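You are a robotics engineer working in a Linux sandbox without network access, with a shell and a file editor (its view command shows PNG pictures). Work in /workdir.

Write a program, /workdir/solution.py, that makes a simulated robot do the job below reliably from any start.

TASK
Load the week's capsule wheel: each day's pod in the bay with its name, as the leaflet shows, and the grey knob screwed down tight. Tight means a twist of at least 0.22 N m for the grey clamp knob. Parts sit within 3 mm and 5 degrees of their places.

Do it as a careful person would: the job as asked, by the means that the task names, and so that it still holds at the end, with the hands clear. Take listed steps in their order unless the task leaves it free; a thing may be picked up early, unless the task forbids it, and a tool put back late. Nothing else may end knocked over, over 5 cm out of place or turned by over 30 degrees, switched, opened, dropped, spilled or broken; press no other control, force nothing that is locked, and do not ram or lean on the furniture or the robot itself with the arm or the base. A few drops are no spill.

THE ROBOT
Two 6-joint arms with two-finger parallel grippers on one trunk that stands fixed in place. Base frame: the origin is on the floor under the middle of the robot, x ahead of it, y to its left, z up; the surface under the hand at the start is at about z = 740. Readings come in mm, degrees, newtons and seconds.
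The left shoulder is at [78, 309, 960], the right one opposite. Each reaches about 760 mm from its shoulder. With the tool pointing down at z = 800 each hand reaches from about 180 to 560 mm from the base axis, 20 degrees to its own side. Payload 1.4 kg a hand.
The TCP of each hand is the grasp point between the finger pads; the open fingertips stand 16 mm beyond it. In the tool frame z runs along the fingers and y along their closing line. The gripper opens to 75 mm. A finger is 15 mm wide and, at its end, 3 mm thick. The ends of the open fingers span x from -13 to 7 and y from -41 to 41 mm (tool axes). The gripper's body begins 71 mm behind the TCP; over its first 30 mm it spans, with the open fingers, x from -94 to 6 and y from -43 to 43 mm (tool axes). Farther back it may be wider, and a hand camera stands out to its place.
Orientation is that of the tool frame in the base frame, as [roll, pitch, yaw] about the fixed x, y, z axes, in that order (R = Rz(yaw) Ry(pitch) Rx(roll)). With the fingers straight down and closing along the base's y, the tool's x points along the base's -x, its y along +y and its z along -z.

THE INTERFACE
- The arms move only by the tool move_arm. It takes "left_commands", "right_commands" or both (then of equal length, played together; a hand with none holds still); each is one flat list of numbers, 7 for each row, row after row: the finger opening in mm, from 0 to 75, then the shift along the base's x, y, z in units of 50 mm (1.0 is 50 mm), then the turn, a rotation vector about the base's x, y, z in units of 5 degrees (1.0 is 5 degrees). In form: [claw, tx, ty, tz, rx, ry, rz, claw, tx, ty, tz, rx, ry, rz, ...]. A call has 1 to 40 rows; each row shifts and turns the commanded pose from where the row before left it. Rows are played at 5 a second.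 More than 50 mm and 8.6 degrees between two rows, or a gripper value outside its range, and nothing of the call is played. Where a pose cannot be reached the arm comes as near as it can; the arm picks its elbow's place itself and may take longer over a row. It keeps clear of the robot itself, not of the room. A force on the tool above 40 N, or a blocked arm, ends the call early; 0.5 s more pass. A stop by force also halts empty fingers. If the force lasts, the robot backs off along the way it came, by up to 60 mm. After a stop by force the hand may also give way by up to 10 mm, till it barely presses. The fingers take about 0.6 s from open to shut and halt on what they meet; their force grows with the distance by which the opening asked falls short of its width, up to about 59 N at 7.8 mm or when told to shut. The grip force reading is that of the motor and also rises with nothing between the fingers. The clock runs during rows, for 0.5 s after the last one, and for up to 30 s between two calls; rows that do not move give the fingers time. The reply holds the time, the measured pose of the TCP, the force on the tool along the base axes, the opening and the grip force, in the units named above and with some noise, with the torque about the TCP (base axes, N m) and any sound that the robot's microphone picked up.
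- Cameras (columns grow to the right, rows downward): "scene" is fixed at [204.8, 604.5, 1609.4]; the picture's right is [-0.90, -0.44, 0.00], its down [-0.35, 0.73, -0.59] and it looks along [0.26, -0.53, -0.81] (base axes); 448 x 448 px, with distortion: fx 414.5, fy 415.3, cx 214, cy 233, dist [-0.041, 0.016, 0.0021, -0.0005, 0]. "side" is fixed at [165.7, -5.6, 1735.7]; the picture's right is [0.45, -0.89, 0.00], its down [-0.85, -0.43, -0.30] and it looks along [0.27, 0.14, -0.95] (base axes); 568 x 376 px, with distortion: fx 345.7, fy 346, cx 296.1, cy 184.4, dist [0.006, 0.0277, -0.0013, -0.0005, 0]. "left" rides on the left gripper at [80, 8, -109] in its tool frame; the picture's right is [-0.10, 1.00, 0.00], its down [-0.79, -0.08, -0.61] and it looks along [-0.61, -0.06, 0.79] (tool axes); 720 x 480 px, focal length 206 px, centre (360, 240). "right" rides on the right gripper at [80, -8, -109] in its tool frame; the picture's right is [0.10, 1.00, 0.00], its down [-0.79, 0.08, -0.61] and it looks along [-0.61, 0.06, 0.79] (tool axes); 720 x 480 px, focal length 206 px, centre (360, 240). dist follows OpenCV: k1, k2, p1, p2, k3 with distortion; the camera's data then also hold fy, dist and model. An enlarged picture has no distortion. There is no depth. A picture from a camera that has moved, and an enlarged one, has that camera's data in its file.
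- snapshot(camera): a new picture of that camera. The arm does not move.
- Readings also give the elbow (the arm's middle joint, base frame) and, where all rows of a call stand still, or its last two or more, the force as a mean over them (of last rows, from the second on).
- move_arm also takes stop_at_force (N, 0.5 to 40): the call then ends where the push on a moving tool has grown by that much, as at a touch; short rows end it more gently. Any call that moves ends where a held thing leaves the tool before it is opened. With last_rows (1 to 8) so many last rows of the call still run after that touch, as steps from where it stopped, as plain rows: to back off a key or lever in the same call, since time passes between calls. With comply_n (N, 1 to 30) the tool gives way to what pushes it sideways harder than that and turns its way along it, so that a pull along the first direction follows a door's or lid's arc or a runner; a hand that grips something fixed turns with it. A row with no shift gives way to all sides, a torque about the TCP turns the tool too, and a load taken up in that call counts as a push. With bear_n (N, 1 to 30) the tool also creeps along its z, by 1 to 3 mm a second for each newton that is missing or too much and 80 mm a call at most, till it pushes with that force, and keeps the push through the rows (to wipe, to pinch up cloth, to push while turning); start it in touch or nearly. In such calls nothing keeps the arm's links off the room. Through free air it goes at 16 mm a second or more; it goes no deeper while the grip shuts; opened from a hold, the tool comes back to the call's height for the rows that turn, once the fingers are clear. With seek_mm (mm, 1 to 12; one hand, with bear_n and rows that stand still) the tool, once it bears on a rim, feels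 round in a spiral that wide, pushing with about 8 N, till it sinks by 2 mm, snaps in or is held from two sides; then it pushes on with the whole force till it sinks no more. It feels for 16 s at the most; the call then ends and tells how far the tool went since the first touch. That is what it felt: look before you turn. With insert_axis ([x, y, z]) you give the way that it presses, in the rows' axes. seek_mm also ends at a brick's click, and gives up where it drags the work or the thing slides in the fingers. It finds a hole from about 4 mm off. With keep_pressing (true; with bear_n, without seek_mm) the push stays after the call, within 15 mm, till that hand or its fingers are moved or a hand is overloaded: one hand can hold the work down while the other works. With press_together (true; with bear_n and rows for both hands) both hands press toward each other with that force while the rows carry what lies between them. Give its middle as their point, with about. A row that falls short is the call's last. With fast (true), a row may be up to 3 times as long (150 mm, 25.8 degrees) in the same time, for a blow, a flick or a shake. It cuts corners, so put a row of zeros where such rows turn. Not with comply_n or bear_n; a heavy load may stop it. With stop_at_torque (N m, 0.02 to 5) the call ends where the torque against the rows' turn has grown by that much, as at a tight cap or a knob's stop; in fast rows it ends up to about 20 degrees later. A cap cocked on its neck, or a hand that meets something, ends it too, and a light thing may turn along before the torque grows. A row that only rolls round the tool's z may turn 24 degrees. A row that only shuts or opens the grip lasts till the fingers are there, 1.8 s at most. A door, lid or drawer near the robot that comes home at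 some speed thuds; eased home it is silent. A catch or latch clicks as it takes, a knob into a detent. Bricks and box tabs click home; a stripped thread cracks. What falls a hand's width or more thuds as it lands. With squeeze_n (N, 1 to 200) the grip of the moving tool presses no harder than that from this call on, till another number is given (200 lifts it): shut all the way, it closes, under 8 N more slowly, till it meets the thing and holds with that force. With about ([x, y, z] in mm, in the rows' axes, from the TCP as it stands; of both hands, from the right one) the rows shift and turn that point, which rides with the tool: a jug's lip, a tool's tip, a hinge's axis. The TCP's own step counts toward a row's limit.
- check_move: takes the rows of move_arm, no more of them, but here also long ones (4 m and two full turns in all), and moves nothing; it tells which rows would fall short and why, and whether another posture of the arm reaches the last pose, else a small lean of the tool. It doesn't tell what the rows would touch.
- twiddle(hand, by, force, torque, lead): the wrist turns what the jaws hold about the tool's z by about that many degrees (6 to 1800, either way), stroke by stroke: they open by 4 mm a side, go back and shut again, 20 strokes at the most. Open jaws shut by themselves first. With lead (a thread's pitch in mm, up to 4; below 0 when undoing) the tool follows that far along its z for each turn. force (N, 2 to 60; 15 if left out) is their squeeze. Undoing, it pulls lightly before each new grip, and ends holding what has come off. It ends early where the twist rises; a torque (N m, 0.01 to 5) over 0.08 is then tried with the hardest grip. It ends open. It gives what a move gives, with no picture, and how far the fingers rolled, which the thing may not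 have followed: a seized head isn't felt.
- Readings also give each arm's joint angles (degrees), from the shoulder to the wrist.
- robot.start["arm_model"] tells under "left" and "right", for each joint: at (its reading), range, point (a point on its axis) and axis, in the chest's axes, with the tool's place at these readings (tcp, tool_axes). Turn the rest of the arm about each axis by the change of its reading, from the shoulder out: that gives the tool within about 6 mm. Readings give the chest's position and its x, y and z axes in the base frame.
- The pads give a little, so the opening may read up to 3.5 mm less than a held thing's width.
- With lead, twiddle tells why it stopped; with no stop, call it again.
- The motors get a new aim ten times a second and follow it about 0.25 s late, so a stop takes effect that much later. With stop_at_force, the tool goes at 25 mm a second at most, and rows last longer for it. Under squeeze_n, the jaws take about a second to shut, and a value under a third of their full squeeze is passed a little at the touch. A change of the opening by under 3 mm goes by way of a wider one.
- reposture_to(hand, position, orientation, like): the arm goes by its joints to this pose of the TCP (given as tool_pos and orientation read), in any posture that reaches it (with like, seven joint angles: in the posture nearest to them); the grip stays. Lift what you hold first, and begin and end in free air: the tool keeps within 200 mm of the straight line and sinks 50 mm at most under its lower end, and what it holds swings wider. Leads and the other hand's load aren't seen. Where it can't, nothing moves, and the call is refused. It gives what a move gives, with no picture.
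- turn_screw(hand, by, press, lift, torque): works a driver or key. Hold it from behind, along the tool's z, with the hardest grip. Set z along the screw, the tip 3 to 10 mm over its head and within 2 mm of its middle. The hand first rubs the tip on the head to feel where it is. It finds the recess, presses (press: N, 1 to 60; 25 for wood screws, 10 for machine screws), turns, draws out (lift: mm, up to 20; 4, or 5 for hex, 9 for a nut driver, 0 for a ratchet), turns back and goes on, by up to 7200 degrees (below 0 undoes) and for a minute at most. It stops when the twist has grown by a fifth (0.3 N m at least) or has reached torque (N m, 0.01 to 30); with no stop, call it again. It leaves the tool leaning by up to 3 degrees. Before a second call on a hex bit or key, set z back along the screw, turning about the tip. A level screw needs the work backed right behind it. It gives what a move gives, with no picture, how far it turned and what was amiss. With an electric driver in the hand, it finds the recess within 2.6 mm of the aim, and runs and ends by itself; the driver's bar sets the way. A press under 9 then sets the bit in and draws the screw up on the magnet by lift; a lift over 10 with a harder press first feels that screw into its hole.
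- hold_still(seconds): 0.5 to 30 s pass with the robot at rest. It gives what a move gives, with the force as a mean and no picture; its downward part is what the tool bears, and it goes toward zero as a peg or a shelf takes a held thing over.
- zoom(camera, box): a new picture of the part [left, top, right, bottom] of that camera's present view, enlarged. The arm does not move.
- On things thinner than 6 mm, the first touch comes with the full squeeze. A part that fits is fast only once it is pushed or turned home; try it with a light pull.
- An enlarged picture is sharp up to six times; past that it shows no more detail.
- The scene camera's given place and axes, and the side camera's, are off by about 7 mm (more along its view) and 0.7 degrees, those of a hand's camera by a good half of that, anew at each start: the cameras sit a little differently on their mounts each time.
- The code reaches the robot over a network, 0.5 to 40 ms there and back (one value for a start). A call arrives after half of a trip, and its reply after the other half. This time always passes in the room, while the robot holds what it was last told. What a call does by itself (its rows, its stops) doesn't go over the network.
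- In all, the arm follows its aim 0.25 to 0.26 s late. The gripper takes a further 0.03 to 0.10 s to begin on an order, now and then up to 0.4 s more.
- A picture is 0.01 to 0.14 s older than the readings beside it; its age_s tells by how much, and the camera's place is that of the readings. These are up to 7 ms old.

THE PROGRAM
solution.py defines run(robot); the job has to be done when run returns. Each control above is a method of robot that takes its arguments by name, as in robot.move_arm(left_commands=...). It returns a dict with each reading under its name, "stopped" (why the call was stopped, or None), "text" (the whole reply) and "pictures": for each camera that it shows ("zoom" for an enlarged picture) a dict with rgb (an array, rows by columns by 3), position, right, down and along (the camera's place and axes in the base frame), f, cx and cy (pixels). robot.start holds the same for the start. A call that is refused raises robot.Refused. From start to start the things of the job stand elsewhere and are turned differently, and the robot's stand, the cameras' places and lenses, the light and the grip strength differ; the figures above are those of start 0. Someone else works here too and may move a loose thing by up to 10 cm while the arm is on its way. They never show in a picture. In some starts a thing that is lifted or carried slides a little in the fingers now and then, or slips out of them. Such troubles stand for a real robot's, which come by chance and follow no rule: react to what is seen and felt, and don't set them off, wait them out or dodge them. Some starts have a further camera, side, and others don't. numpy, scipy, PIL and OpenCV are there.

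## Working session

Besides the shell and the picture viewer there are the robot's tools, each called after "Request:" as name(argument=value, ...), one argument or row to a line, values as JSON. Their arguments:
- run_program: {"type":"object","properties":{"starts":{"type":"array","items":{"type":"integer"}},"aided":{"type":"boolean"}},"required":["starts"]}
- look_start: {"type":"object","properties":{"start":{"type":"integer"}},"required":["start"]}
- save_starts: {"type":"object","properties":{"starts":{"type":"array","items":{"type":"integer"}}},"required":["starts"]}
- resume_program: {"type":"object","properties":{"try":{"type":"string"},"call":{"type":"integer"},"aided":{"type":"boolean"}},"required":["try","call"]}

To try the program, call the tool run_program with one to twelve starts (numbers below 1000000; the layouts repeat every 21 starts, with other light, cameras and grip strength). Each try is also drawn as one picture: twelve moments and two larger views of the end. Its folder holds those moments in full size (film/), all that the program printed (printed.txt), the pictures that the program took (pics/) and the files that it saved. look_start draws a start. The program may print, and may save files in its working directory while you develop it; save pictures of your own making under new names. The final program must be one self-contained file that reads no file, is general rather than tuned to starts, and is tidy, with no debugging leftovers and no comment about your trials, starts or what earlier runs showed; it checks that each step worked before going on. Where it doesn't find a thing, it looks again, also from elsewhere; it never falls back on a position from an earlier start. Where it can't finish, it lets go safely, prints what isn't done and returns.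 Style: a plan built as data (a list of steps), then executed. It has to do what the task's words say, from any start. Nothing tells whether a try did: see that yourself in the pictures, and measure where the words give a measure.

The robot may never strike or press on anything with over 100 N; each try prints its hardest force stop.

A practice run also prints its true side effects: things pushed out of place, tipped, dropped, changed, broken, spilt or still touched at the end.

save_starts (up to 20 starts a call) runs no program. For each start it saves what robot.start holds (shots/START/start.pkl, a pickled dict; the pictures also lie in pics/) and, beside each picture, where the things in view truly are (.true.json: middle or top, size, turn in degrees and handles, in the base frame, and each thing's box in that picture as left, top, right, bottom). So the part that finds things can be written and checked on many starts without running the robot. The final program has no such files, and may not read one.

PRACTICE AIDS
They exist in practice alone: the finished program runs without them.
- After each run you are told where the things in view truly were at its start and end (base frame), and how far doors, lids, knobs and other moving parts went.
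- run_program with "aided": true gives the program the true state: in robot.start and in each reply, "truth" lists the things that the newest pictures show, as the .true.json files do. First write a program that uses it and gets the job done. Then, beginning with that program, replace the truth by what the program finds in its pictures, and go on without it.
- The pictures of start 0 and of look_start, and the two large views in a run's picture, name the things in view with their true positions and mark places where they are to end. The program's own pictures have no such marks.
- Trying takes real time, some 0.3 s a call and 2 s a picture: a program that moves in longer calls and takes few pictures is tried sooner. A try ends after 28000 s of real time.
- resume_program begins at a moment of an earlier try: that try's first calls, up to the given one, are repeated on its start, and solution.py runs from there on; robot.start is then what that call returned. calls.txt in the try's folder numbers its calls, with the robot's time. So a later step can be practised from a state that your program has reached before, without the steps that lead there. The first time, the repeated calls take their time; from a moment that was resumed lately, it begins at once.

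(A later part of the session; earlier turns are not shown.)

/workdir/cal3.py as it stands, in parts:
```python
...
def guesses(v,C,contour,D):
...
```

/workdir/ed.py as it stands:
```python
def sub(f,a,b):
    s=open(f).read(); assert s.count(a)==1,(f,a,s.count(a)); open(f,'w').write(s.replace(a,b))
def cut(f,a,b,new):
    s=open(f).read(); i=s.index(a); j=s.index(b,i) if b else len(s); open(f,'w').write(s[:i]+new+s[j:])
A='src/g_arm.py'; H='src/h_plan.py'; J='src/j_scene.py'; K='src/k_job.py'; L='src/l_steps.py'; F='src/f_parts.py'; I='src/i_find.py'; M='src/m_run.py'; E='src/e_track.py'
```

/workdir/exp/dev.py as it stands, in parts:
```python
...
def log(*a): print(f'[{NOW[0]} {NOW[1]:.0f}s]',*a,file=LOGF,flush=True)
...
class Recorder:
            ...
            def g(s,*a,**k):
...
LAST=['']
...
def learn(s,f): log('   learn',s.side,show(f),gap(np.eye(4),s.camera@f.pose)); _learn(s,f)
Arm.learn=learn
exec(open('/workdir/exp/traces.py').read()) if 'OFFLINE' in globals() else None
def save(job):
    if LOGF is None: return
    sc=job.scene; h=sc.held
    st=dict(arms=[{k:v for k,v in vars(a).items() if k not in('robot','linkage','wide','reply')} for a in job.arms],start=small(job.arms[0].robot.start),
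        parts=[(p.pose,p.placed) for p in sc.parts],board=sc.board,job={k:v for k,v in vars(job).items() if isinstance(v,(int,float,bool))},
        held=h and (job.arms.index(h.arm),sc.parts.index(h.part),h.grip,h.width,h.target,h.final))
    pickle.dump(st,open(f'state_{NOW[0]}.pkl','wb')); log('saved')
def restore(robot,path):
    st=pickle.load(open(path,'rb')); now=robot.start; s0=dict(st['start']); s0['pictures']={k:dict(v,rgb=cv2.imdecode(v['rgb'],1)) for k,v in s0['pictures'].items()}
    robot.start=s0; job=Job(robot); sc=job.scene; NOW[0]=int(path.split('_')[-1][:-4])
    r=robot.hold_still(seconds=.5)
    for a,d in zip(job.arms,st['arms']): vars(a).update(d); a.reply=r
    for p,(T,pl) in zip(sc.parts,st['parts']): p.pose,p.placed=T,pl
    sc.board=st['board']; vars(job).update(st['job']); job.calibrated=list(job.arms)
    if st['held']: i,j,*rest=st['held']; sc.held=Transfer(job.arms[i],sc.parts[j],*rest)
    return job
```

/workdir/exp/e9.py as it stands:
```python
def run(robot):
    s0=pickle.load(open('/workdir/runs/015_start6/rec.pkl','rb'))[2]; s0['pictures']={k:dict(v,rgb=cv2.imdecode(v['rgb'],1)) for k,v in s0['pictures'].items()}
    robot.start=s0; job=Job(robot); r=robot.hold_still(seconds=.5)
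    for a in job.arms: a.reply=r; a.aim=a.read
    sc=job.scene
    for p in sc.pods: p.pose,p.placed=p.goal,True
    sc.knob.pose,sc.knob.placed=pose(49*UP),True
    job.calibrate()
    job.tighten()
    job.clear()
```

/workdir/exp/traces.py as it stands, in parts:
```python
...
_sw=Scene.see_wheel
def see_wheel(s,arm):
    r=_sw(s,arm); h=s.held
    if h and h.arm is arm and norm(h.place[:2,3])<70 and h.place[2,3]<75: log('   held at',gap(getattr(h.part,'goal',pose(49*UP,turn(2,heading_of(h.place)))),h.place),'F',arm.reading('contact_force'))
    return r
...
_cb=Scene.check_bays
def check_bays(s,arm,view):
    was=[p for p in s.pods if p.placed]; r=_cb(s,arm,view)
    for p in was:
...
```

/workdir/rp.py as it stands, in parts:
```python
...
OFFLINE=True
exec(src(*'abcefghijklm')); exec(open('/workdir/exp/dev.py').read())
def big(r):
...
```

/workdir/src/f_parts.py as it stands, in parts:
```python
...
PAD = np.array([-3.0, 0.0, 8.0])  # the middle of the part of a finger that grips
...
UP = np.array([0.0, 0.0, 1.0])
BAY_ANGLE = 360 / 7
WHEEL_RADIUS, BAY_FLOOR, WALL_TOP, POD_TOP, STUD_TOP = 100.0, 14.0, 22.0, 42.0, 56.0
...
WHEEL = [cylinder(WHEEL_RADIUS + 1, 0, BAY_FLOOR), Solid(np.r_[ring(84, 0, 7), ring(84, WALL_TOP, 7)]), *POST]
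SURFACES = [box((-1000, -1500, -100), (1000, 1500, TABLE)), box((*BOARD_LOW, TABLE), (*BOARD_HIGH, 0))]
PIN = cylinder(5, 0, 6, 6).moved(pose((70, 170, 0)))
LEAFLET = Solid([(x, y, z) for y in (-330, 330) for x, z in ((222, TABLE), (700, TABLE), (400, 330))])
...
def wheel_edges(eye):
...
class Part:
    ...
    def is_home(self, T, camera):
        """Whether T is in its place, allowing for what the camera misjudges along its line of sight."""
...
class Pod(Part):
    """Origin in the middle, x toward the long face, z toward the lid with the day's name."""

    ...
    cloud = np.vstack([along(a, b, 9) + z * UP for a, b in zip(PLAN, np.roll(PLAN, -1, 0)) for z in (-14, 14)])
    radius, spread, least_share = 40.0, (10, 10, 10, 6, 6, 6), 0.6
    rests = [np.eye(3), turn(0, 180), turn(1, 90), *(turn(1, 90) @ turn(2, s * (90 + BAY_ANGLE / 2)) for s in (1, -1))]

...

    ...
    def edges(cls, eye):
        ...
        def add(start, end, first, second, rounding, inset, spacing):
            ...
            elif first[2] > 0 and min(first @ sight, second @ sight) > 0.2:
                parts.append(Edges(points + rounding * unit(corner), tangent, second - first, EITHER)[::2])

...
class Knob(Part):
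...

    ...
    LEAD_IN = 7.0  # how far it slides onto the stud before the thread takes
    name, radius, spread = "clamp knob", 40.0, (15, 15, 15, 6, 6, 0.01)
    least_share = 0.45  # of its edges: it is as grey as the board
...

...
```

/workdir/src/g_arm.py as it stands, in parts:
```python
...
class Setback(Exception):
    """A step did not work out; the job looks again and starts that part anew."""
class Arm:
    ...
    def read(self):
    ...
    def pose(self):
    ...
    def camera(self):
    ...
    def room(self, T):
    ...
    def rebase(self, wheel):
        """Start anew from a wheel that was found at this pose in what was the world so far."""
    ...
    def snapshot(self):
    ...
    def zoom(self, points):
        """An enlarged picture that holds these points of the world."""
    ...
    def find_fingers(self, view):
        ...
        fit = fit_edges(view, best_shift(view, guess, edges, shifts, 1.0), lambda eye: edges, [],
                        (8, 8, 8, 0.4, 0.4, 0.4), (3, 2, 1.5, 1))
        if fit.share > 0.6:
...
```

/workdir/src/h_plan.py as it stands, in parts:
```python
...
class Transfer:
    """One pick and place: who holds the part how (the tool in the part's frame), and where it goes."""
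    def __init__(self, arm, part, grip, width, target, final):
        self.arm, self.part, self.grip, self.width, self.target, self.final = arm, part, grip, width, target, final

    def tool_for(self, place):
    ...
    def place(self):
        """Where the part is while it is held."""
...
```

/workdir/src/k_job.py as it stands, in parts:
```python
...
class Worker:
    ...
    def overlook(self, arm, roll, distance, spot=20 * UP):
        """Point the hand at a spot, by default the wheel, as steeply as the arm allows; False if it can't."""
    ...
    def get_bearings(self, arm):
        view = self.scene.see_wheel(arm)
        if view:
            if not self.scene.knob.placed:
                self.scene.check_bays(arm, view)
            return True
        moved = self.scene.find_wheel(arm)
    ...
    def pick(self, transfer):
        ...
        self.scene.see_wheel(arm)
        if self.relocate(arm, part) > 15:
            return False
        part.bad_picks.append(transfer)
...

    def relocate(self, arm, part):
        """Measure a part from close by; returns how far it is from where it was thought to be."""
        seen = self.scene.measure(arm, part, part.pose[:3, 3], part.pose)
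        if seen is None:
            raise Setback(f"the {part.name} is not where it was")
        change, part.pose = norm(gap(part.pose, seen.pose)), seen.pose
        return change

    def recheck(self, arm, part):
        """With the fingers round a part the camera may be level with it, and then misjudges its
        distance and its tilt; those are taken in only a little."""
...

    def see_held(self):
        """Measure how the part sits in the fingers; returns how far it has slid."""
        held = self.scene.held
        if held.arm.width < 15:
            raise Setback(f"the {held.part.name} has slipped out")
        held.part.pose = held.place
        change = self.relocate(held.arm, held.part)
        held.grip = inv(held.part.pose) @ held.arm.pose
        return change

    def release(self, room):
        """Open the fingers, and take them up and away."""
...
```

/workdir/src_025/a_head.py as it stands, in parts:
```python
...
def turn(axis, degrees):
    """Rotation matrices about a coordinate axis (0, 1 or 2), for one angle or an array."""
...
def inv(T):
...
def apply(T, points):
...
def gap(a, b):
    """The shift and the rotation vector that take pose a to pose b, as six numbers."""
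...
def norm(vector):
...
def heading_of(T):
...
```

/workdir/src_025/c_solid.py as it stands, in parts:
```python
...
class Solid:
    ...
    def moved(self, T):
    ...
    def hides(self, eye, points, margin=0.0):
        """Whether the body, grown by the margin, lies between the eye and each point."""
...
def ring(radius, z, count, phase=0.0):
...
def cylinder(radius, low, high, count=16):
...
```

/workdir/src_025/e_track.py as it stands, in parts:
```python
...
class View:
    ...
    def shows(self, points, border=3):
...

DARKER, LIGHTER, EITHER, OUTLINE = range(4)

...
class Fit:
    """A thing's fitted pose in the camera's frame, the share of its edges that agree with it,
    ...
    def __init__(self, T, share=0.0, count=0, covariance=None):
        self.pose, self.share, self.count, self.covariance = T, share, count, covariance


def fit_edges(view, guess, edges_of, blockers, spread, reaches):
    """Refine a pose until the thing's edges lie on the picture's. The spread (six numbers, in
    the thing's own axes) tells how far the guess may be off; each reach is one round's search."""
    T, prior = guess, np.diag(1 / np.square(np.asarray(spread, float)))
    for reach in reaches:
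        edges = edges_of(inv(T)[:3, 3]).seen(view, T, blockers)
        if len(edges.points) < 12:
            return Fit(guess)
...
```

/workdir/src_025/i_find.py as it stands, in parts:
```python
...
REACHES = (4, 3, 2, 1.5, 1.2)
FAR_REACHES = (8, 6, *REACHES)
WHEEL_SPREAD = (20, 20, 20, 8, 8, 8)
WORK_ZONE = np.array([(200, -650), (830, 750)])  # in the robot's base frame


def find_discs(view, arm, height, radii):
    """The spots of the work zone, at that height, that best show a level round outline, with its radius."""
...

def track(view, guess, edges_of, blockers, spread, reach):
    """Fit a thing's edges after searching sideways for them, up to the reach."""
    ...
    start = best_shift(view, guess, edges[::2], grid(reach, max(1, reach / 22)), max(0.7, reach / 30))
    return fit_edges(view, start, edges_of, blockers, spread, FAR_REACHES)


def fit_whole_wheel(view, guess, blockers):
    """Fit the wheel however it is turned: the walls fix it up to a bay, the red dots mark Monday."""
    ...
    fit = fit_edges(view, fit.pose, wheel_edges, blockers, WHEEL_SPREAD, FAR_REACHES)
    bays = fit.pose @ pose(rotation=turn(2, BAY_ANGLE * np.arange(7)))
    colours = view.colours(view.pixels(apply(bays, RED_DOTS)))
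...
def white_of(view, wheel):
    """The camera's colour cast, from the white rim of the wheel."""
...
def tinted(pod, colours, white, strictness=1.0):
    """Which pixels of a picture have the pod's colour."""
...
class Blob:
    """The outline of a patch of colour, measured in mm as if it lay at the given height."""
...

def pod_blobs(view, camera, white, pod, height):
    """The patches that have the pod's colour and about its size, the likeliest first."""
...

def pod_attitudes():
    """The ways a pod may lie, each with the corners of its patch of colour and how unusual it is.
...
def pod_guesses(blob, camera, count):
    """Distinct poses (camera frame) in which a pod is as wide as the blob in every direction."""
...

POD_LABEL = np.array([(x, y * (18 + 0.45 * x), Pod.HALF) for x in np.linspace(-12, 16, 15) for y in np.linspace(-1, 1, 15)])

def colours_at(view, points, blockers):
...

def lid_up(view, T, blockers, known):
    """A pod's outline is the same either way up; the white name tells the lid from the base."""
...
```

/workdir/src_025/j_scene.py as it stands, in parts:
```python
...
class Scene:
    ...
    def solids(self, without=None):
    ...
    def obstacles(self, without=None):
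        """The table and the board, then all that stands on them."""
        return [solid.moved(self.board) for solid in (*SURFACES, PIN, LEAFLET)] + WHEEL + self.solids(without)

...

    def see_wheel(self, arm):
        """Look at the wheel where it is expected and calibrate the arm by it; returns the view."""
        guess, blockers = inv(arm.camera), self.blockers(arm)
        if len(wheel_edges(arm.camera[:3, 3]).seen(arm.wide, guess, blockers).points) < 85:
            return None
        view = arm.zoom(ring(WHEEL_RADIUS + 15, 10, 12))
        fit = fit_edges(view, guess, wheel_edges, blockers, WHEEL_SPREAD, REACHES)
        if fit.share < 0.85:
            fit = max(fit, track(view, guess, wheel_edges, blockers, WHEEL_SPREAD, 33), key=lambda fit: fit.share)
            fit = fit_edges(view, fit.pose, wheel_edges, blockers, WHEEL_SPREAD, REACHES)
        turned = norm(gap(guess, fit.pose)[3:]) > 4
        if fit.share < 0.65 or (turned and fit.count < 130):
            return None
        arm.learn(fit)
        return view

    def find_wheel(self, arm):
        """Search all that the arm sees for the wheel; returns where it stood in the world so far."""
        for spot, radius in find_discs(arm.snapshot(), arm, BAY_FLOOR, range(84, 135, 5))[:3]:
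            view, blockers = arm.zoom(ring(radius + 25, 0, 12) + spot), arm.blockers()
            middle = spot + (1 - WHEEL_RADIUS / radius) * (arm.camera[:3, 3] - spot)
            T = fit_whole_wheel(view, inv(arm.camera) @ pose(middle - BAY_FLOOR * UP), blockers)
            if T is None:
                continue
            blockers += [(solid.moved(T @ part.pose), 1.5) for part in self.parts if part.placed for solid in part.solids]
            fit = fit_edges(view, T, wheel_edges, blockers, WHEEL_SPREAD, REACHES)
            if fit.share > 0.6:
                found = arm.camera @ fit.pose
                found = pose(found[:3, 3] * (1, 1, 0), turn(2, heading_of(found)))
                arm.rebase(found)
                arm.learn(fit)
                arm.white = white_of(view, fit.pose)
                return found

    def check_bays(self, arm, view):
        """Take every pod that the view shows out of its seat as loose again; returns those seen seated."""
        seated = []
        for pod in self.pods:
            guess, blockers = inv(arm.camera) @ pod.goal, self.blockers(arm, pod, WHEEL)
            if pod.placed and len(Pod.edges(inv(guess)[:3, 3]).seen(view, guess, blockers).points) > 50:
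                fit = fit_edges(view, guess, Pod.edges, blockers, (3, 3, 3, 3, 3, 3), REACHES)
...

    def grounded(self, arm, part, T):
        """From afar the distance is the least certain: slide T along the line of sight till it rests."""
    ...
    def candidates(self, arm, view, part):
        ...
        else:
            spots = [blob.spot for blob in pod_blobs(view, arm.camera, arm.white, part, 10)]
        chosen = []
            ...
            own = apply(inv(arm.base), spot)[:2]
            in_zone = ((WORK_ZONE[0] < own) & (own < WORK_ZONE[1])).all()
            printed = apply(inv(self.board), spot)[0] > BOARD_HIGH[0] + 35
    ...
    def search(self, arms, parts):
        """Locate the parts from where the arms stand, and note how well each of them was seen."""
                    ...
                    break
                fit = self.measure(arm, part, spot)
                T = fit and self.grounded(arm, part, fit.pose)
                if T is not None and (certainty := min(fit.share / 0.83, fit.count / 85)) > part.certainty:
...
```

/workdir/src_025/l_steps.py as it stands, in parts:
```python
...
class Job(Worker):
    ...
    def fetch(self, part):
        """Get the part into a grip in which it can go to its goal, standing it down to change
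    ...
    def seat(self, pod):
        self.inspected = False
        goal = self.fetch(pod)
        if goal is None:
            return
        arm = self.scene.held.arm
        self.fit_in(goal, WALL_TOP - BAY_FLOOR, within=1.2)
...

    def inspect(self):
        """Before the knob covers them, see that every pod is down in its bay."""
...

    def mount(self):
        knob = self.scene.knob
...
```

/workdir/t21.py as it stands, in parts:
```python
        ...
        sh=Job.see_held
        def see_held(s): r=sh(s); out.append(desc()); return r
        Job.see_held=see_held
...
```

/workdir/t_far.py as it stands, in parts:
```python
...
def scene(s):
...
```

```bash
cd /workdir; cat > /tmp/e2.py <<'E'
from ed import *
# priors
sub(E,'''def fit_edges(view, guess, edges_of, blockers, spread, reaches):
    """Refine a pose until the thing's edges lie on the picture's. The spread (six numbers, in
    the thing's own axes) tells how far the guess may be off; each reach is one round's search."""
    T, prior = guess, np.diag(1 / np.square(np.asarray(spread, float)))
    for reach in reaches:
        edges = edges_of(inv(T)[:3, 3]).seen(view, T, blockers)
''','''def known_within(spread, axes=np.eye(3)):
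    """The information in a pose that is right to within the spread, along and about these axes."""
    both = np.kron(np.eye(2), axes)
    return both @ np.diag(1 / np.square(spread)) @ both.T


def fit_edges(view, guess, edges_of, blockers, prior, reaches):
    """Refine a pose until the thing's edges lie on the picture's. The prior (in the thing's own
    axes) tells how good the guess is; each reach is how far one round searches."""
    T = guess
    for reach in reaches:
        edges = edges_of(inv(T)[:3, 3]).seen(view, T, blockers)
        edges = edges[(edges.kinds != CREASE) | (reach <= 2)]  # a crease is easily mistaken for a seam near it
''')
sub(E,"DARKER, LIGHTER, EITHER, OUTLINE","DARKER, LIGHTER, CREASE, OUTLINE")
sub(F,"second - first, EITHER)","second - first, CREASE)")
sub(E,'''        self.pose, self.share, self.count, self.covariance = T, share, count, covariance
''','''        self.pose, self.share, self.count, self.covariance = T, share, count, covariance
        self.merit = share * count ** 0.25
''')
sub(F,"radius, spread, least_share = 40.0, (10, 10, 10, 6, 6, 6), 0.6","radius, prior, least_share = 40.0, known_within((10, 10, 10, 6, 6, 6)), 0.6")
sub(F,'name, radius, spread = "clamp knob", 40.0, (15, 15, 15, 6, 6, 0.01)','name, radius, prior = "clamp knob", 40.0, known_within((15, 15, 15, 6, 6, 0.01))')
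sub(A,"(8, 8, 8, 0.4, 0.4, 0.4), (3, 2, 1.5, 1))","known_within((8, 8, 8, 0.4, 0.4, 0.4)), (3, 2, 1.5, 1))")
sub(I,"WHEEL_SPREAD = (20, 20, 20, 8, 8, 8)","WHEEL_PRIOR = known_within((20, 20, 20, 8, 8, 8))")
sub(I,"def track(view, guess, edges_of, blockers, spread, reach):","def track(view, guess, edges_of, blockers, prior, reach):")
sub(I,"return fit_edges(view, start, edges_of, blockers, spread, FAR_REACHES)","return fit_edges(view, start, edges_of, blockers, prior, FAR_REACHES)")
cut(I,"def fit_whole_wheel","    bays = fit.pose",'''def fit_whole_wheel(view, guess, edges_of, blockers):
    """Fit the wheel however it is turned: the walls fix it up to a bay, the red dots mark Monday."""
    rim = fit_edges(view, guess, rim_edges, blockers, known_within((40, 40, 40, 6, 6, 0.01)), (24, 18, 12, 8, 6)).pose
    fit = max((track(view, start @ pose(rotation=turn(2, yaw)), edges_of, blockers, WHEEL_PRIOR, 14)
               for start in (guess, rim) for yaw in np.arange(0, BAY_ANGLE, 6.5)), key=lambda fit: fit.share)
    fit = fit_edges(view, fit.pose, edges_of, blockers, WHEEL_PRIOR, FAR_REACHES)
''')
cut(I,"def pod_blobs","def pod_attitudes",'''def pod_blobs(view, camera, white, pod, height, distance):
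    """The patches that have the pod's colour and about its size, the likeliest first.
    They lose their thin tails, which are reflections."""
    smooth, blobs = cv2.GaussianBlur(view.rgb, (0, 0), 0.8), []
    brush = cv2.getStructuringElement(cv2.MORPH_ELLIPSE, (1 + 2 * int(4 * view.focal / distance),) * 2)
    outlines = lambda mask: cv2.findContours(mask, cv2.RETR_EXTERNAL, cv2.CHAIN_APPROX_SIMPLE)[0]
    for strictness in (0.8, 1.0, 1.2, 1.45):
        mask = np.uint8(tinted(pod, smooth, white, strictness))
        cv2.drawContours(mask, outlines(mask), -1, 1, cv2.FILLED)
        blobs += [Blob(view, camera, cv2.convexHull(outline)[:, 0], height)
                  for outline in outlines(cv2.morphologyEx(mask, cv2.MORPH_OPEN, brush)) if cv2.contourArea(outline) > 12]
    return sorted((blob for blob in blobs if blob.misfit < 1.3), key=lambda blob: blob.misfit)


''')
cut(I,"def lid_up",None,'''def lid_up(view, T, blockers):
    """A pod's outline is the same either way up; the white name tells the lid from the base."""
    facing, averted = (T, T @ FLIP) if inv(T)[2, 3] > 0 else (T @ FLIP, T)
    colours = colours_at(view, apply(facing, POD_LABEL), blockers)
    if len(colours) < 80:
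        return facing
    low, high = np.percentile(colours.min(1), (25, 93))
    return facing if high - low > 0.15 * (high + 20) else averted


def loose_fits(view, arm, part, blockers, spot, known):
    """Fits of a part near a spot, from ever more far-fetched guesses."""
    guess = inv(arm.camera) @ (pose(spot) if known is None else known)
    if known is not None:
        yield fit_edges(view, guess, part.edges, blockers, part.prior, REACHES)
    if known is not None or isinstance(part, Knob):
        yield track(view, guess, part.edges, blockers, part.prior, 22)
    if isinstance(part, Pod):
        blobs = pod_blobs(view, arm.camera, arm.white, part, spot[2], norm(guess[:3, 3]))
        for blob, count in zip((blob for blob in blobs if norm(blob.spot - spot) < 60), (4, 3, 2, 2, 2)):
            for start in pod_guesses(blob, arm.camera, count):
                yield fit_edges(view, start, part.edges, blockers, part.prior, REACHES)


def held_fits(view, held, blockers):
    """Fits of a held part. The jaws keep it square, but it may pivot or slide between them."""
    grip, part = held.squared(), held.part
    prior = part.prior + known_within((10, 0.2, 10, 0.25, 10, 0.25), grip[:3, :3])
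    for shift, pivot in itertools.product(((0, 0, 0), (0, 0, 5), (-6, 0, 0), (6, 0, 0), (0, 0, 10)),
                                          (0, 8, -8, 16, -16, 25, -25, 35, -35)):
        guess = inv(held.arm.mount) @ pose(PAD + shift, turn(1, pivot)) @ pose(-PAD) @ inv(grip)
        yield fit_edges(view, guess, part.edges, blockers, prior, REACHES)


def best_fit(fits, view, arm, part, blockers):
    """The first fit that is convincing, or else the best; what it encloses must have the part's colour."""
    passable = []
    for fit in fits:
        if fit.share > part.least_share and (isinstance(part, Knob) or has_colour(view, fit.pose, blockers, part, arm.white)):
            passable.append(fit)
            if fit.share > 0.88 and fit.count > 50:
                break
    return max(passable, key=lambda fit: fit.merit, default=None)
''')
sub(I,'''def lid_up(''','''def has_colour(view, T, blockers, pod, white):
    colours = colours_at(view, apply(T, 0.6 * Pod.cloud), blockers)
    return len(colours) > 10 and tinted(pod, colours[None], white, 0.6).mean() > 0.4


def lid_up(''')
sub(I,"POD_LABEL = np","FLIP = pose(rotation=turn(0, 180))\nPOD_LABEL = np")
sub(I,"WORK_ZONE = np.array([(200, -650), (830, 750)])  # in the robot's base frame\n",
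      "WORK_ZONE = np.array([(200, -650), (830, 750)])  # in the robot's base frame\nSPREAD_OF_PARTS = 510.0  # what lies farther from the wheel belongs to other work\n")
# transfer
sub(H,'''        self.arm, self.part, self.grip, self.width, self.target, self.final = arm, part, grip, width, target, final
''','''        self.arm, self.part, self.width, self.target, self.final = arm, part, width, target, final
        self.grip = self.planned = grip

    def squared(self):
        """The grip as the jaws enforce it: their closing line, and the middle between them, are as planned."""
        closing, pad = self.planned[:3, 1], apply(self.grip, PAD)
        rotation = Rotation.align_vectors([closing], [self.grip[:3, 1]])[0].as_matrix() @ self.grip[:3, :3]
        return pose(pad + closing * ((self.planned[:3, 3] - pad) @ closing), rotation) @ pose(-PAD)
''')
# scene
sub(F,"PIN = cylinder","ROUND_STUD = cylinder(12, 0, STUD_TOP + 1, 8)  # wide enough not to slip through a cloud of points\nPIN = cylinder")
sub(J,"+ WHEEL + self.solids(without)","+ [*WHEEL, ROUND_STUD] + self.solids(without)")
cut(J,"    def see_wheel","    def grounded",'''    def see_wheel(self, arm):
        """Look at the wheel where it is expected and calibrate the arm by it; returns the view."""
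        guess, blockers = inv(arm.camera), self.blockers(arm)
        if len(wheel_edges(arm.camera[:3, 3]).seen(arm.wide, guess, blockers).points) < 85:
            return None
        view = arm.zoom(ring(WHEEL_RADIUS + 15, 10, 12))
        fit = fit_edges(view, guess, wheel_edges, blockers, WHEEL_PRIOR, REACHES)
        if fit.share < 0.85:
            fit = max(fit, track(view, guess, wheel_edges, blockers, WHEEL_PRIOR, 33), key=lambda fit: fit.share)
            fit = fit_edges(view, fit.pose, wheel_edges, blockers, WHEEL_PRIOR, REACHES)
        turned = gap(np.eye(4), arm.camera @ fit.pose)[3:]
        if fit.share < 0.65 or (fit.count < 130 and norm(turned * (1, 1, 0.4)) > 4):
            return None
        arm.learn(fit)
        return view

    def unhidden_edges(self, eye):
        """The wheel's edges that are in sight whichever bays the seated pods are in."""
        edges = wheel_edges(eye)
        if any(pod.placed for pod in self.pods):
            for pod in self.pods:
                edges = edges[~Pod.solids[0].moved(pod.goal).hides(eye, edges.points, 1.5)]
        return edges

    def find_wheel(self, arm):
        """Search all that the arm sees for the wheel; returns where it stood in the world so far."""
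        for spot, radius in find_discs(arm.snapshot(), arm, BAY_FLOOR, range(84, 135, 5))[:3]:
            view, blockers = arm.zoom(ring(radius + 25, 0, 12) + spot), arm.blockers()
            middle = spot + (1 - WHEEL_RADIUS / radius) * (arm.camera[:3, 3] - spot)
            T = fit_whole_wheel(view, inv(arm.camera) @ pose(middle - BAY_FLOOR * UP), self.unhidden_edges, blockers)
            if T is None:
                continue
            blockers += [(solid.moved(T @ part.pose), 1.5) for part in self.parts if part.placed for solid in part.solids]
            fit = fit_edges(view, T, wheel_edges, blockers, WHEEL_PRIOR, REACHES)
            if fit.share > 0.6:
                found = arm.camera @ fit.pose
                found = pose(found[:3, 3] * (1, 1, 0), turn(2, heading_of(found)))
                arm.rebase(found)
                arm.learn(fit)
                arm.white = white_of(view, fit.pose)
                return found

    def check_bays(self, arm, view, pods):
        """Note for these pods whether they are down in their bays; returns those that the view shows."""
        shown = []
        for pod in pods:
            guess, blockers = inv(arm.camera) @ pod.goal, self.blockers(arm, pod, WHEEL)
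            if len(Pod.edges(inv(guess)[:3, 3]).seen(view, guess, blockers).points) > 50:
                fit = fit_edges(view, guess, Pod.edges, blockers, known_within((2, 2, 2, 1, 1, 2)), REACHES)
                pod.placed = fit.share > 0.5 and pod.is_home(arm.camera @ fit.pose, arm.camera)
                shown.append(pod)
        return shown

    # The loose parts

    def close_up(self, arm, part, spot):
        return arm.zoom(np.r_[ring(55, -12, 8), ring(55, 20, 8)] + spot), self.blockers(arm, part, WHEEL)

    def measure(self, arm, part, spot, known=None):
        """Enlarge a spot and fit the part there; returns the fit in the world, or None."""
        view, blockers = self.close_up(arm, part, spot)
        fit = best_fit(loose_fits(view, arm, part, blockers, spot, known), view, arm, part, blockers)
        return fit and Fit(arm.camera @ (fit.pose if part is self.knob else lid_up(view, fit.pose, blockers)),
                           fit.share, fit.count)

    def measure_held(self):
        """The pose of the held part in the world, or None."""
        arm, part = self.held.arm, self.held.part
        view, blockers = self.close_up(arm, part, self.held.place[:3, 3])
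        fit = best_fit(held_fits(view, self.held, blockers), view, arm, part, blockers)
        return fit and arm.camera @ fit.pose

''')
sub(J,"pod_blobs(view, arm.camera, arm.white, part, 10)]","pod_blobs(view, arm.camera, arm.white, part, 10, 1000)]")
sub(J,"in_zone = ((WORK_ZONE[0] < own) & (own < WORK_ZONE[1])).all()","in_zone = ((WORK_ZONE[0] < own) & (own < WORK_ZONE[1])).all() and norm(spot) < SPREAD_OF_PARTS")
sub(J,'''                fit = self.measure(arm, part, spot)
''','''                unmoved = part.pose is not None and norm((part.pose[:3, 3] - spot)[:2]) < 25
                fit = self.measure(arm, part, spot, part.pose if unmoved else None)
''')
# job
sub(K,'''            if not self.scene.knob.placed:
                self.scene.check_bays(arm, view)
''','''            if not self.scene.knob.placed:
                self.scene.check_bays(arm, view, [pod for pod in self.scene.pods if pod.placed])
''')
cut(K,"    def relocate","    def recheck",'''    def relocate(self, arm, part):
        """Measure a part from close by; returns how far it is from where it was thought to be."""
        seen = self.scene.measure(arm, part, part.pose[:3, 3], part.pose)
        T = seen and (seen.pose if seen.pose[:3, 2] @ part.pose[:3, 2] > 0 else seen.pose @ FLIP)
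        if seen is None or (norm(gap(part.pose, T)) > 25 and (seen.share < 0.85 or seen.count < 70)):
            raise Setback(f"the {part.name} is not where it was")
        change, part.pose = norm(gap(part.pose, T)), T
        return change

''')
cut(K,"    def see_held","    def release",'''    def see_held(self):
        """Measure how the part sits in the fingers."""
        held = self.scene.held
        T = self.scene.measure_held() if held.arm.width > 15 else None
        if T is None:
            raise Setback(f"the {held.part.name} has slipped")
        held.part.pose, held.grip = T, inv(T) @ held.arm.pose

''')
sub(K,"        if self.relocate(arm, part) > 15:\n","        if self.relocate(arm, part) > 15 or arm.room(transfer.tool_for(part.pose)) < -2:\n")
sub(L,'''        self.inspected = False
        goal = self.fetch(pod)
''','''        self.inspected = False
        if pod.pose is pod.goal:
            self.review([pod])
        goal = None if pod.placed else self.fetch(pod)
''')
sub(L,'''        view = self.scene.see_wheel(arm)
        if view:
            self.scene.check_bays(arm, view)
''','''        view = self.scene.see_wheel(arm)
        if view:
            self.scene.check_bays(arm, view, [pod for pod in self.scene.pods if pod.placed])
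''')
cut(L,"    def inspect","    def mount",'''    def review(self, pods):
        """Look at these pods' bays from close by, and from other sides while one is not seen seated.
        Returns whether all of them came into view."""
        unseen = set(pods)
        for roll, arm in itertools.product((0, 60, -60), sorted(self.arms, key=lambda arm: norm(arm.pose[:2, 3]))):
            doubtful = [pod for pod in pods if pod in unseen or not pod.placed]
            if doubtful and (view := self.overlook(arm, roll, 120) and self.scene.see_wheel(arm)):
                unseen -= set(self.scene.check_bays(arm, view, doubtful))
        return not unseen

    def inspect(self):
        """Before the knob covers them, see that every pod is down in its bay."""
        if not self.review(self.scene.pods):
            raise Setback("not every pod could be seen")
        self.inspected = True

''')
E
python /tmp/e2.py; python - <<'E'
import re
s=open('/workdir/exp/dev.py').read()
s=s.replace("held=h and (job.arms.index(h.arm),sc.parts.index(h.part),h.grip,h.width,h.target,h.final))","held=h and (job.arms.index(h.arm),sc.parts.index(h.part),h.grip,h.width,h.target,h.final))")
s=s.replace("    if st['held']: i,j,*rest=st['held']; sc.held=Transfer(job.arms[i],sc.parts[j],*rest)\n","""    for p in sc.pods:
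        if p.pose is not None and np.allclose(p.pose,p.goal): p.pose=p.goal
    if st['held']:
        i,j,*rest=st['held']; h=sc.held=Transfer(job.arms[i],sc.parts[j],*rest); g=h.part.grips
        h.planned=g.poses[(norm((g.poses-h.grip)[:,:3,:3].reshape(-1,9))+(g.widths!=h.width)).argmin()]
""")
open('/workdir/exp/dev.py','w').write(s)
s=open('/workdir/exp/traces.py').read()
s=s.replace("def check_bays(s,arm,view):\n    was=[p for p in s.pods if p.placed]; r=_cb(s,arm,view)","def check_bays(s,arm,view,pods):\n    was=[p for p in s.pods if p.placed]; r=_cb(s,arm,view,pods)")
s+='''_mh=Scene.measure_held
def measure_held(s):
    was=s.held.place; r=_mh(s); T=inv(s.held.arm.pose); log('   measure_held',LAST[0],'lost' if r is None else gap(T@was,T@r),f'w{s.held.arm.width:.1f}'); return r
Scene.measure_held=measure_held
'''
open('/workdir/exp/traces.py','w').write(s)
E
(python t21.py 025_start{0,1,2,4,5,6} > v/o1.txt 2>&1 &  python t21.py 025_start{7,10,11,12,13,8} > v/o2.txt 2>&1; wait); cat v/o1.txt v/o2.txt | grep -v "^(" | cut -c1-170
```

```text
0 98 Mon l w39.1 [  0.0  -0.4  -0.5  -2.7  15.2   0.1] [  0.1  -0.1  -0.1  -3.0  15.3  -0.9] 1 ok
0 138 Tue l w38.8 [ -0.0  -0.3   0.2  -0.6  19.3 -20.2] [  0.1  -0.0   0.0  -0.5  19.1 -20.4] 1 ok
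0 205 Wed l w39.2 [  0.1  -0.3  -0.2  -2.9  16.8 -15.2] [  0.1  -0.1  -0.0  -3.3  17.3 -15.3] 1 ok
0 241 Thu l w38.9 [  0.2   0.3  -0.5  -4.6  15.5 -25.4] [  0.0   0.0  -0.0  -4.8  15.9 -25.2] [  0.0   0.0  -0.0  -4.9  16.0 -25.1] [  0.1  -0.0   0.0  -4.9  16.0 -25.1] 
0 331 Fri r w39.1 [ -0.2   0.4  -1.0   1.2  16.9 -45.5] [  0.0  -0.0  -0.0   2.1  15.8 -45.5] 1 as slipped
0 366 Sat l w9.7 [ -0.2   0.1   0.6  -3.7  16.1 -26.1] [ -0.1   0.0   0.0  -4.2  16.9 -25.6] 1 ere it was
0 400 Sun l w39.0 [  0.2  -0.6   1.3  -3.5  16.8 -15.4] [ -0.0  -0.0   0.0  -4.2  17.8 -15.3] 1 ok
1 45 Mon l w57.7 [ -0.5  -0.6   4.4  -4.1  18.6  10.5] [  0.1   0.2   0.1  -3.4  18.1   8.1] 1 ere it was
1 108 Tue l w39.0 [  0.3   0.1  -0.2  -6.1  16.1   0.3] [  0.1  -0.0  -0.0  -6.3  16.2  -1.0] [  0.1  -0.0  -0.0  -6.3  16.2  -1.0] 2 as slipped
1 187 Wed l w38.9 [  0.2  -0.2  -0.1  -1.8  15.7   0.3] [  0.2  -0.1  -0.0  -2.3  16.2   0.5] 1 ok
1 250 Thu l w10.0 [  0.2   0.4  -0.1  -4.7  16.0 -10.0] [  0.1   0.1   0.0  -4.8  16.1 -10.1] 1 ere it was
1 312 Fri l w39.2 [  0.0   0.3  -0.2  -4.2  15.2   0.4] [  0.0   0.0  -0.0  -4.3  15.2  -0.4] 1 ok
1 371 Sat l w39.2 [  0.0   0.1   0.8  -0.3  16.4 -10.2] [ -0.1   0.1   0.1  -0.7  17.0 -10.3] 1 ok
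1 429 Sun l w39.1 [ -0.1  -0.0   0.3  -0.5  15.4  -5.1] [ -0.1   0.0   0.1  -0.9  16.0  -4.9] 1 as slipped
2 49 Mon l w39.0 [  0.0  -1.4   0.4  -3.3  17.2   4.7] [ -0.1  -0.2  -0.0  -3.4  17.7   5.6] 1 ok
2 84 Tue l w38.9 [ -0.1  -0.0   0.3  -3.1  16.6  -0.1] [  0.0   0.0   0.0  -3.2  16.7   0.0] 1 ok
2 149 Wed l w39.0 [  0.1   0.1  -0.3  -1.4  16.7  -5.5] [  0.0   0.0  -0.0  -1.8  17.3  -5.0] 1 ok
2 237 Thu l w39.4 [  0.3   1.0  -0.7  -4.4  14.8 -12.5] [  0.0   0.1   0.1  -5.1  16.2 -10.3] 1 ok
2 307 Fri l w38.9 [  0.2  -0.0  -0.5  -2.9  15.1   0.1] [  0.1  -0.1  -0.1  -3.1  15.2  -0.7] 1 ok
2 365 Sat l w38.9 [ -0.1   0.3  -0.2  -3.1  16.2 -10.0] [  0.0  -0.0  -0.0  -3.1  16.4 -10.3] 1 ere it was
2 430 Sun l w39.2 [ -0.1  -0.5   0.0  -1.9  16.7  -5.4] [ -0.1  -0.1  -0.0  -2.4  17.4  -5.1] 1 ok
4 73 Mon l w39.2 [  0.3   0.1  -0.1  -1.5  15.7  -0.2] [  0.2   0.1   0.0  -1.8  16.1  -0.1] 1 ok
4 108 Tue l w48.2 [  0.3  -0.0   0.6  -3.1  14.9   9.5] [  0.2   0.1   0.0  -3.3  15.0   9.4] [  0.2   0.1  -0.0  -3.3  15.0   9.4] [  0.2   0.1   0.0  -3.3  15.0   9.3] 
4 195 Wed l w39.4 [ -0.2   0.0  -0.2  -2.8  16.5  -5.2] [ -0.2   0.2  -0.0  -3.4  17.4  -4.9] 1 ok
4 237 Thu l w39.2 [  0.1   1.0  -1.2  -4.3  15.5 -17.0] [ -0.2   0.2  -0.0  -5.4  17.7 -14.9] 1 ok
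4 273 Fri r w10.0 [  0.4  -0.8   1.0  -2.4  14.5 -31.3] [ -0.0   0.0   0.0  -2.7  15.3 -30.6] 1 ere it was
4 330 Sat l w39.1 [  0.5  -0.1   1.1   0.3  13.6 -15.9] [  0.1   0.1   0.0   0.2  13.4 -17.5] 1 ok
4 374 Sun r w39.1 [  0.0   0.2  -0.1  -3.0  16.0  -0.3] [ -0.0   0.0   0.0  -3.3  16.4  -0.1] 1 ok
5 72 Mon l w39.0 [ -0.0  -0.2   0.2  -1.4  15.2  -0.2] [  0.0   0.0   0.1  -1.6  15.6   0.4] 1 ok
5 108 Tue l w39.2 [ -0.1  -0.7   0.2  -4.4  15.5  -4.9] [  0.1  -0.1  -0.1  -4.3  15.3  -4.9] 1 ok
5 171 Wed l w38.7 [  0.1  -0.3   0.1  -3.9  17.1   0.1] [  0.1  -0.0  -0.0  -4.4  17.7   0.2] 1 ok
5 211 Thu l w38.7 [  0.1   0.7   0.1  -5.8  17.2  -9.5] [ -0.0   0.2   0.1  -6.0  17.5  -9.6] 1 ok
5 295 Fri l w10.2 [  0.1   0.2  -0.4  -2.1  15.4  -0.1] [  0.0  -0.0  -0.1  -2.5  15.8  -0.8] 1 ere it was
5 329 Sat l w39.0 [ -0.1  -0.0  -0.2  -3.6  17.5 -25.9] [ -0.1   0.0   0.0  -3.6  17.5 -26.1] 1 ok
5 387 Sun l w47.7 [ -0.1  -0.5   0.3  -0.8  16.2  -5.6] [ -0.1  -0.0   0.0  -1.4  17.1  -5.4] 1 ere it was
6 46 Mon l w39.6 [ -0.4  -0.1   1.8  -4.1  15.4   1.0] [ -0.1   0.2   0.1  -3.6  14.7  -0.4] 1 ok
6 85 Tue l w39.2 [ -0.2   0.5   0.4  -3.3  12.5   0.5] [ -0.2   0.2   0.0  -3.4  12.5  -0.7] 1 ok
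6 147 Wed l w39.0 [ -0.2   0.6   0.3  -3.3  17.9  -4.6] [ -0.2   0.2   0.1  -3.2  17.9  -4.7] 1 ok
6 209 Thu l w58.3 [  0.1   0.9  -1.3  -1.1  15.3 -11.4] [ -0.1   0.1   0.0  -1.7  16.7  -8.8] 1 ere it was
6 246 Fri l w39.1 [  0.3  -0.5   0.9  -1.9  16.4 -10.5] [  0.0   0.1   0.0  -1.7  16.1 -11.3] 1 ok
7 43 Mon l w38.7 [  0.3  -1.1   1.9   1.1  15.0 -17.5] [  0.1  -0.0   0.0   0.3  16.5 -16.1] 1 e lined up
7 134 Mon l w57.7 [ -0.0   0.3  -0.3  -3.2  13.4   0.9] [ -0.1   0.0  -0.0  -3.3  13.6   1.2] 1 ere it was
7 204 Tue l w39.2 [  0.0  -0.7  -0.4  -2.0  15.8   0.1] [  0.1  -0.3  -0.1  -2.0  15.5  -1.1] 1 ok
7 265 Wed l w39.1 [ -0.0  -0.2   0.3  -4.4  15.1   0.0] [ -0.0   0.1   0.1  -4.7  15.3  -0.0] 1 ok
7 328 Thu l w58.4 [  0.0  -0.3  -0.4  -0.9  14.6 -10.1] [  0.0  -0.1  -0.1  -1.0  14.6 -10.0] 1 ere it was
7 364 Fri l w38.9 [ -0.1  -0.2   0.5  -5.1  16.5   8.3] [ -0.1   0.0  -0.0  -5.1  16.6   8.2] 1 as slipped
7 403 Sat l w39.3 [  0.3  -0.2   0.9  -3.2  14.4  -4.9] [  0.2   0.1   0.1  -3.6  14.8  -4.8] 1 ok
7 458 Sun l w48.1 [ -0.0   0.1  -0.2  -1.3  15.1  -5.3] [ -0.1  -0.0   0.0  -1.8  15.5  -7.4] 1 as slipped
10 45 Mon l w39.2 [  0.4   3.1  -6.2  -1.7  13.1  -9.9] [ -0.3   0.2  -0.1  -3.4  16.2  -5.5] 1 e lined up
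10 137 Mon l w38.9 [  0.6  -0.1   0.3  -5.1  17.5  13.4] [  0.3   0.1  -0.0  -4.6  17.0  15.9] 1 ok
10 179 Tue l w9.9 [ -0.5  -0.1   1.1  -6.7  16.9  -1.2] [ -0.2   0.2   0.0  -6.8  17.2   0.1] 1 ere it was
10 247 Wed l w39.0 [ -0.2   0.1   0.3  -5.0  16.6   0.1] [ -0.3   0.2   0.0  -5.4  17.1   0.1] 1 ok
10 313 Thu l w57.6 [ -0.0   0.6  -1.0  -1.9  14.5  -0.4] [ -0.3   0.2  -0.0  -2.6  15.5   0.3] 1 ere it was
10 346 Fri l w39.2 [ -0.2   0.3  -0.7  -2.3  16.3 -26.3] [ -0.3   0.2  -0.1  -2.5  19.8 -26.4] 1 ok
10 405 Sat l w39.3 [  0.4  -0.0   0.1  -2.5  13.9  -5.4] [  0.4   0.1   0.0  -3.4  15.0  -5.6] 1 ok
10 445 Sun l w38.9 [  0.3   0.1   0.2  -1.2  16.7  -0.3] [  0.3   0.1   0.0  -1.8  17.5  -0.1] 1 ok
11 73 Mon l w38.8 [  0.0   0.1   0.3  -5.3  15.7   1.0] [  0.1   0.0   0.1  -5.2  15.5   0.6] 1 ok
11 112 Tue l w39.2 [  0.1   0.3  -0.9  -3.5  13.7  -1.6] [  0.1  -0.0  -0.1  -3.9  14.4   0.4] 1 ok
11 175 Wed l w39.1 [  0.2   0.6  -0.7  -1.8  14.8  -5.3] [ -0.0   0.1  -0.0  -2.3  15.5  -4.9] 1 ok
11 236 Thu l w38.7 [ -0.1   0.3   0.1  -2.7  16.4 -15.0] [ -0.1   0.1   0.0  -2.7  16.3 -15.1] 1 ok
11 296 Fri l w38.9 [ -0.1   0.1  -0.4  -0.5  16.5  -0.2] [ -0.0  -0.0  -0.0  -0.5  16.4  -0.4] 1 ok
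11 330 Sat l w39.0 [  0.1   0.2   0.2  -3.6  16.6 -20.9] [ -0.0   0.1   0.1  -3.4  16.2 -21.4] 1 ok
11 364 Sun r w38.8 [ -0.1  -0.3  -0.5  -4.1  15.8  -4.7] [ -0.0  -0.2  -0.1  -4.3  16.1  -4.7] 1 ok
12 43 Mon l w39.1 [  0.1  -0.3   0.7  -5.6  13.6   0.2] [  0.0  -0.0   0.0  -5.8  13.8   0.6] 1 ok
12 137 Tue l w38.6 [  0.1  -0.0   0.1  -4.2  14.5   0.2] [  0.1  -0.1  -0.1  -4.3  14.5  -0.8] 1 ok
12 220 Wed l w38.9 [ -0.2  -0.4   0.3  -4.3  15.6  -9.9] [  0.0  -0.0   0.0  -4.4  15.4 -10.5] 1 ere it was
12 261 Wed l w38.9 [  0.1   0.3  -0.3  -2.0  17.2 -10.1] [ -0.0   0.1  -0.0  -2.5  17.8 -10.6] 1 as slipped
12 342 Thu l w38.9 [ -0.2   0.0   1.3  -5.3  16.8 -19.7] [  0.0   0.1   0.1  -4.6  15.5 -21.1] 1 ok
12 410 Fri l w39.1 [ -0.1  -0.1  -0.1  -2.2  14.9   0.1] [ -0.0   0.0   0.1  -2.1  14.8   0.3] 1 ok
12 468 Sat r w38.9 [ -0.1   0.1   0.2  -5.2  14.4 -19.5] [ -0.1  -0.0   0.1  -4.8  13.5 -20.9] 1 as slipped
12 563 Sun r w39.0 [  0.1  -0.4   0.8  -3.9  16.3 -26.0] [ -0.1  -0.0   0.1  -4.0  16.9 -25.4] 1 ere it was
13 44 Mon l w38.9 [  0.3   0.5   0.5  -4.0  14.8  -5.3] [  0.3   0.2   0.1  -3.9  14.5  -6.2] 1 ok
13 108 Tue l w39.2 [ -0.0   0.7   0.1  -6.1  14.7   0.4] [ -0.2   0.2   0.1  -6.6  15.3  -0.4] 1 ok
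13 174 Wed l w38.9 [ -0.1   0.4  -0.4  -2.4  16.4  -5.4] [ -0.2   0.1   0.0  -3.2  17.5  -4.9] 1 ok
13 211 Thu l w58.0 [ -0.2   0.4  -0.3  -3.4  16.1 -14.8] [ -0.2   0.1  -0.0  -3.6  16.4 -14.8] 1 ere it was
13 420 Fri l w38.7 [ -0.2   0.3   0.1  -3.5  12.4   0.4] [ -0.1   0.1  -0.0  -3.7  12.7   0.5] 1 ok
13 454 Sat l w38.9 [  0.3   0.1   0.5  -3.1  16.3 -15.3] [  0.1   0.1   0.0  -2.5  15.1 -17.1] 1 ok
13 493 Sun l w39.3 [  0.2  -0.2  -0.0  -1.4  16.0 -25.0] [ -0.0  -0.1   0.0  -1.4  15.6 -26.1] 1 ok
8 75 Mon l w39.2 [  0.1  -0.4  -0.1  -1.5  15.3   1.4] [  0.1  -0.1  -0.1  -2.0  15.7   0.2] 1 ok
8 142 Tue l w39.1 [  0.1   0.4   0.4  -4.6  15.8   1.2] [ -0.1   0.2   0.1  -5.0  16.2  -0.0] 1 ok
```

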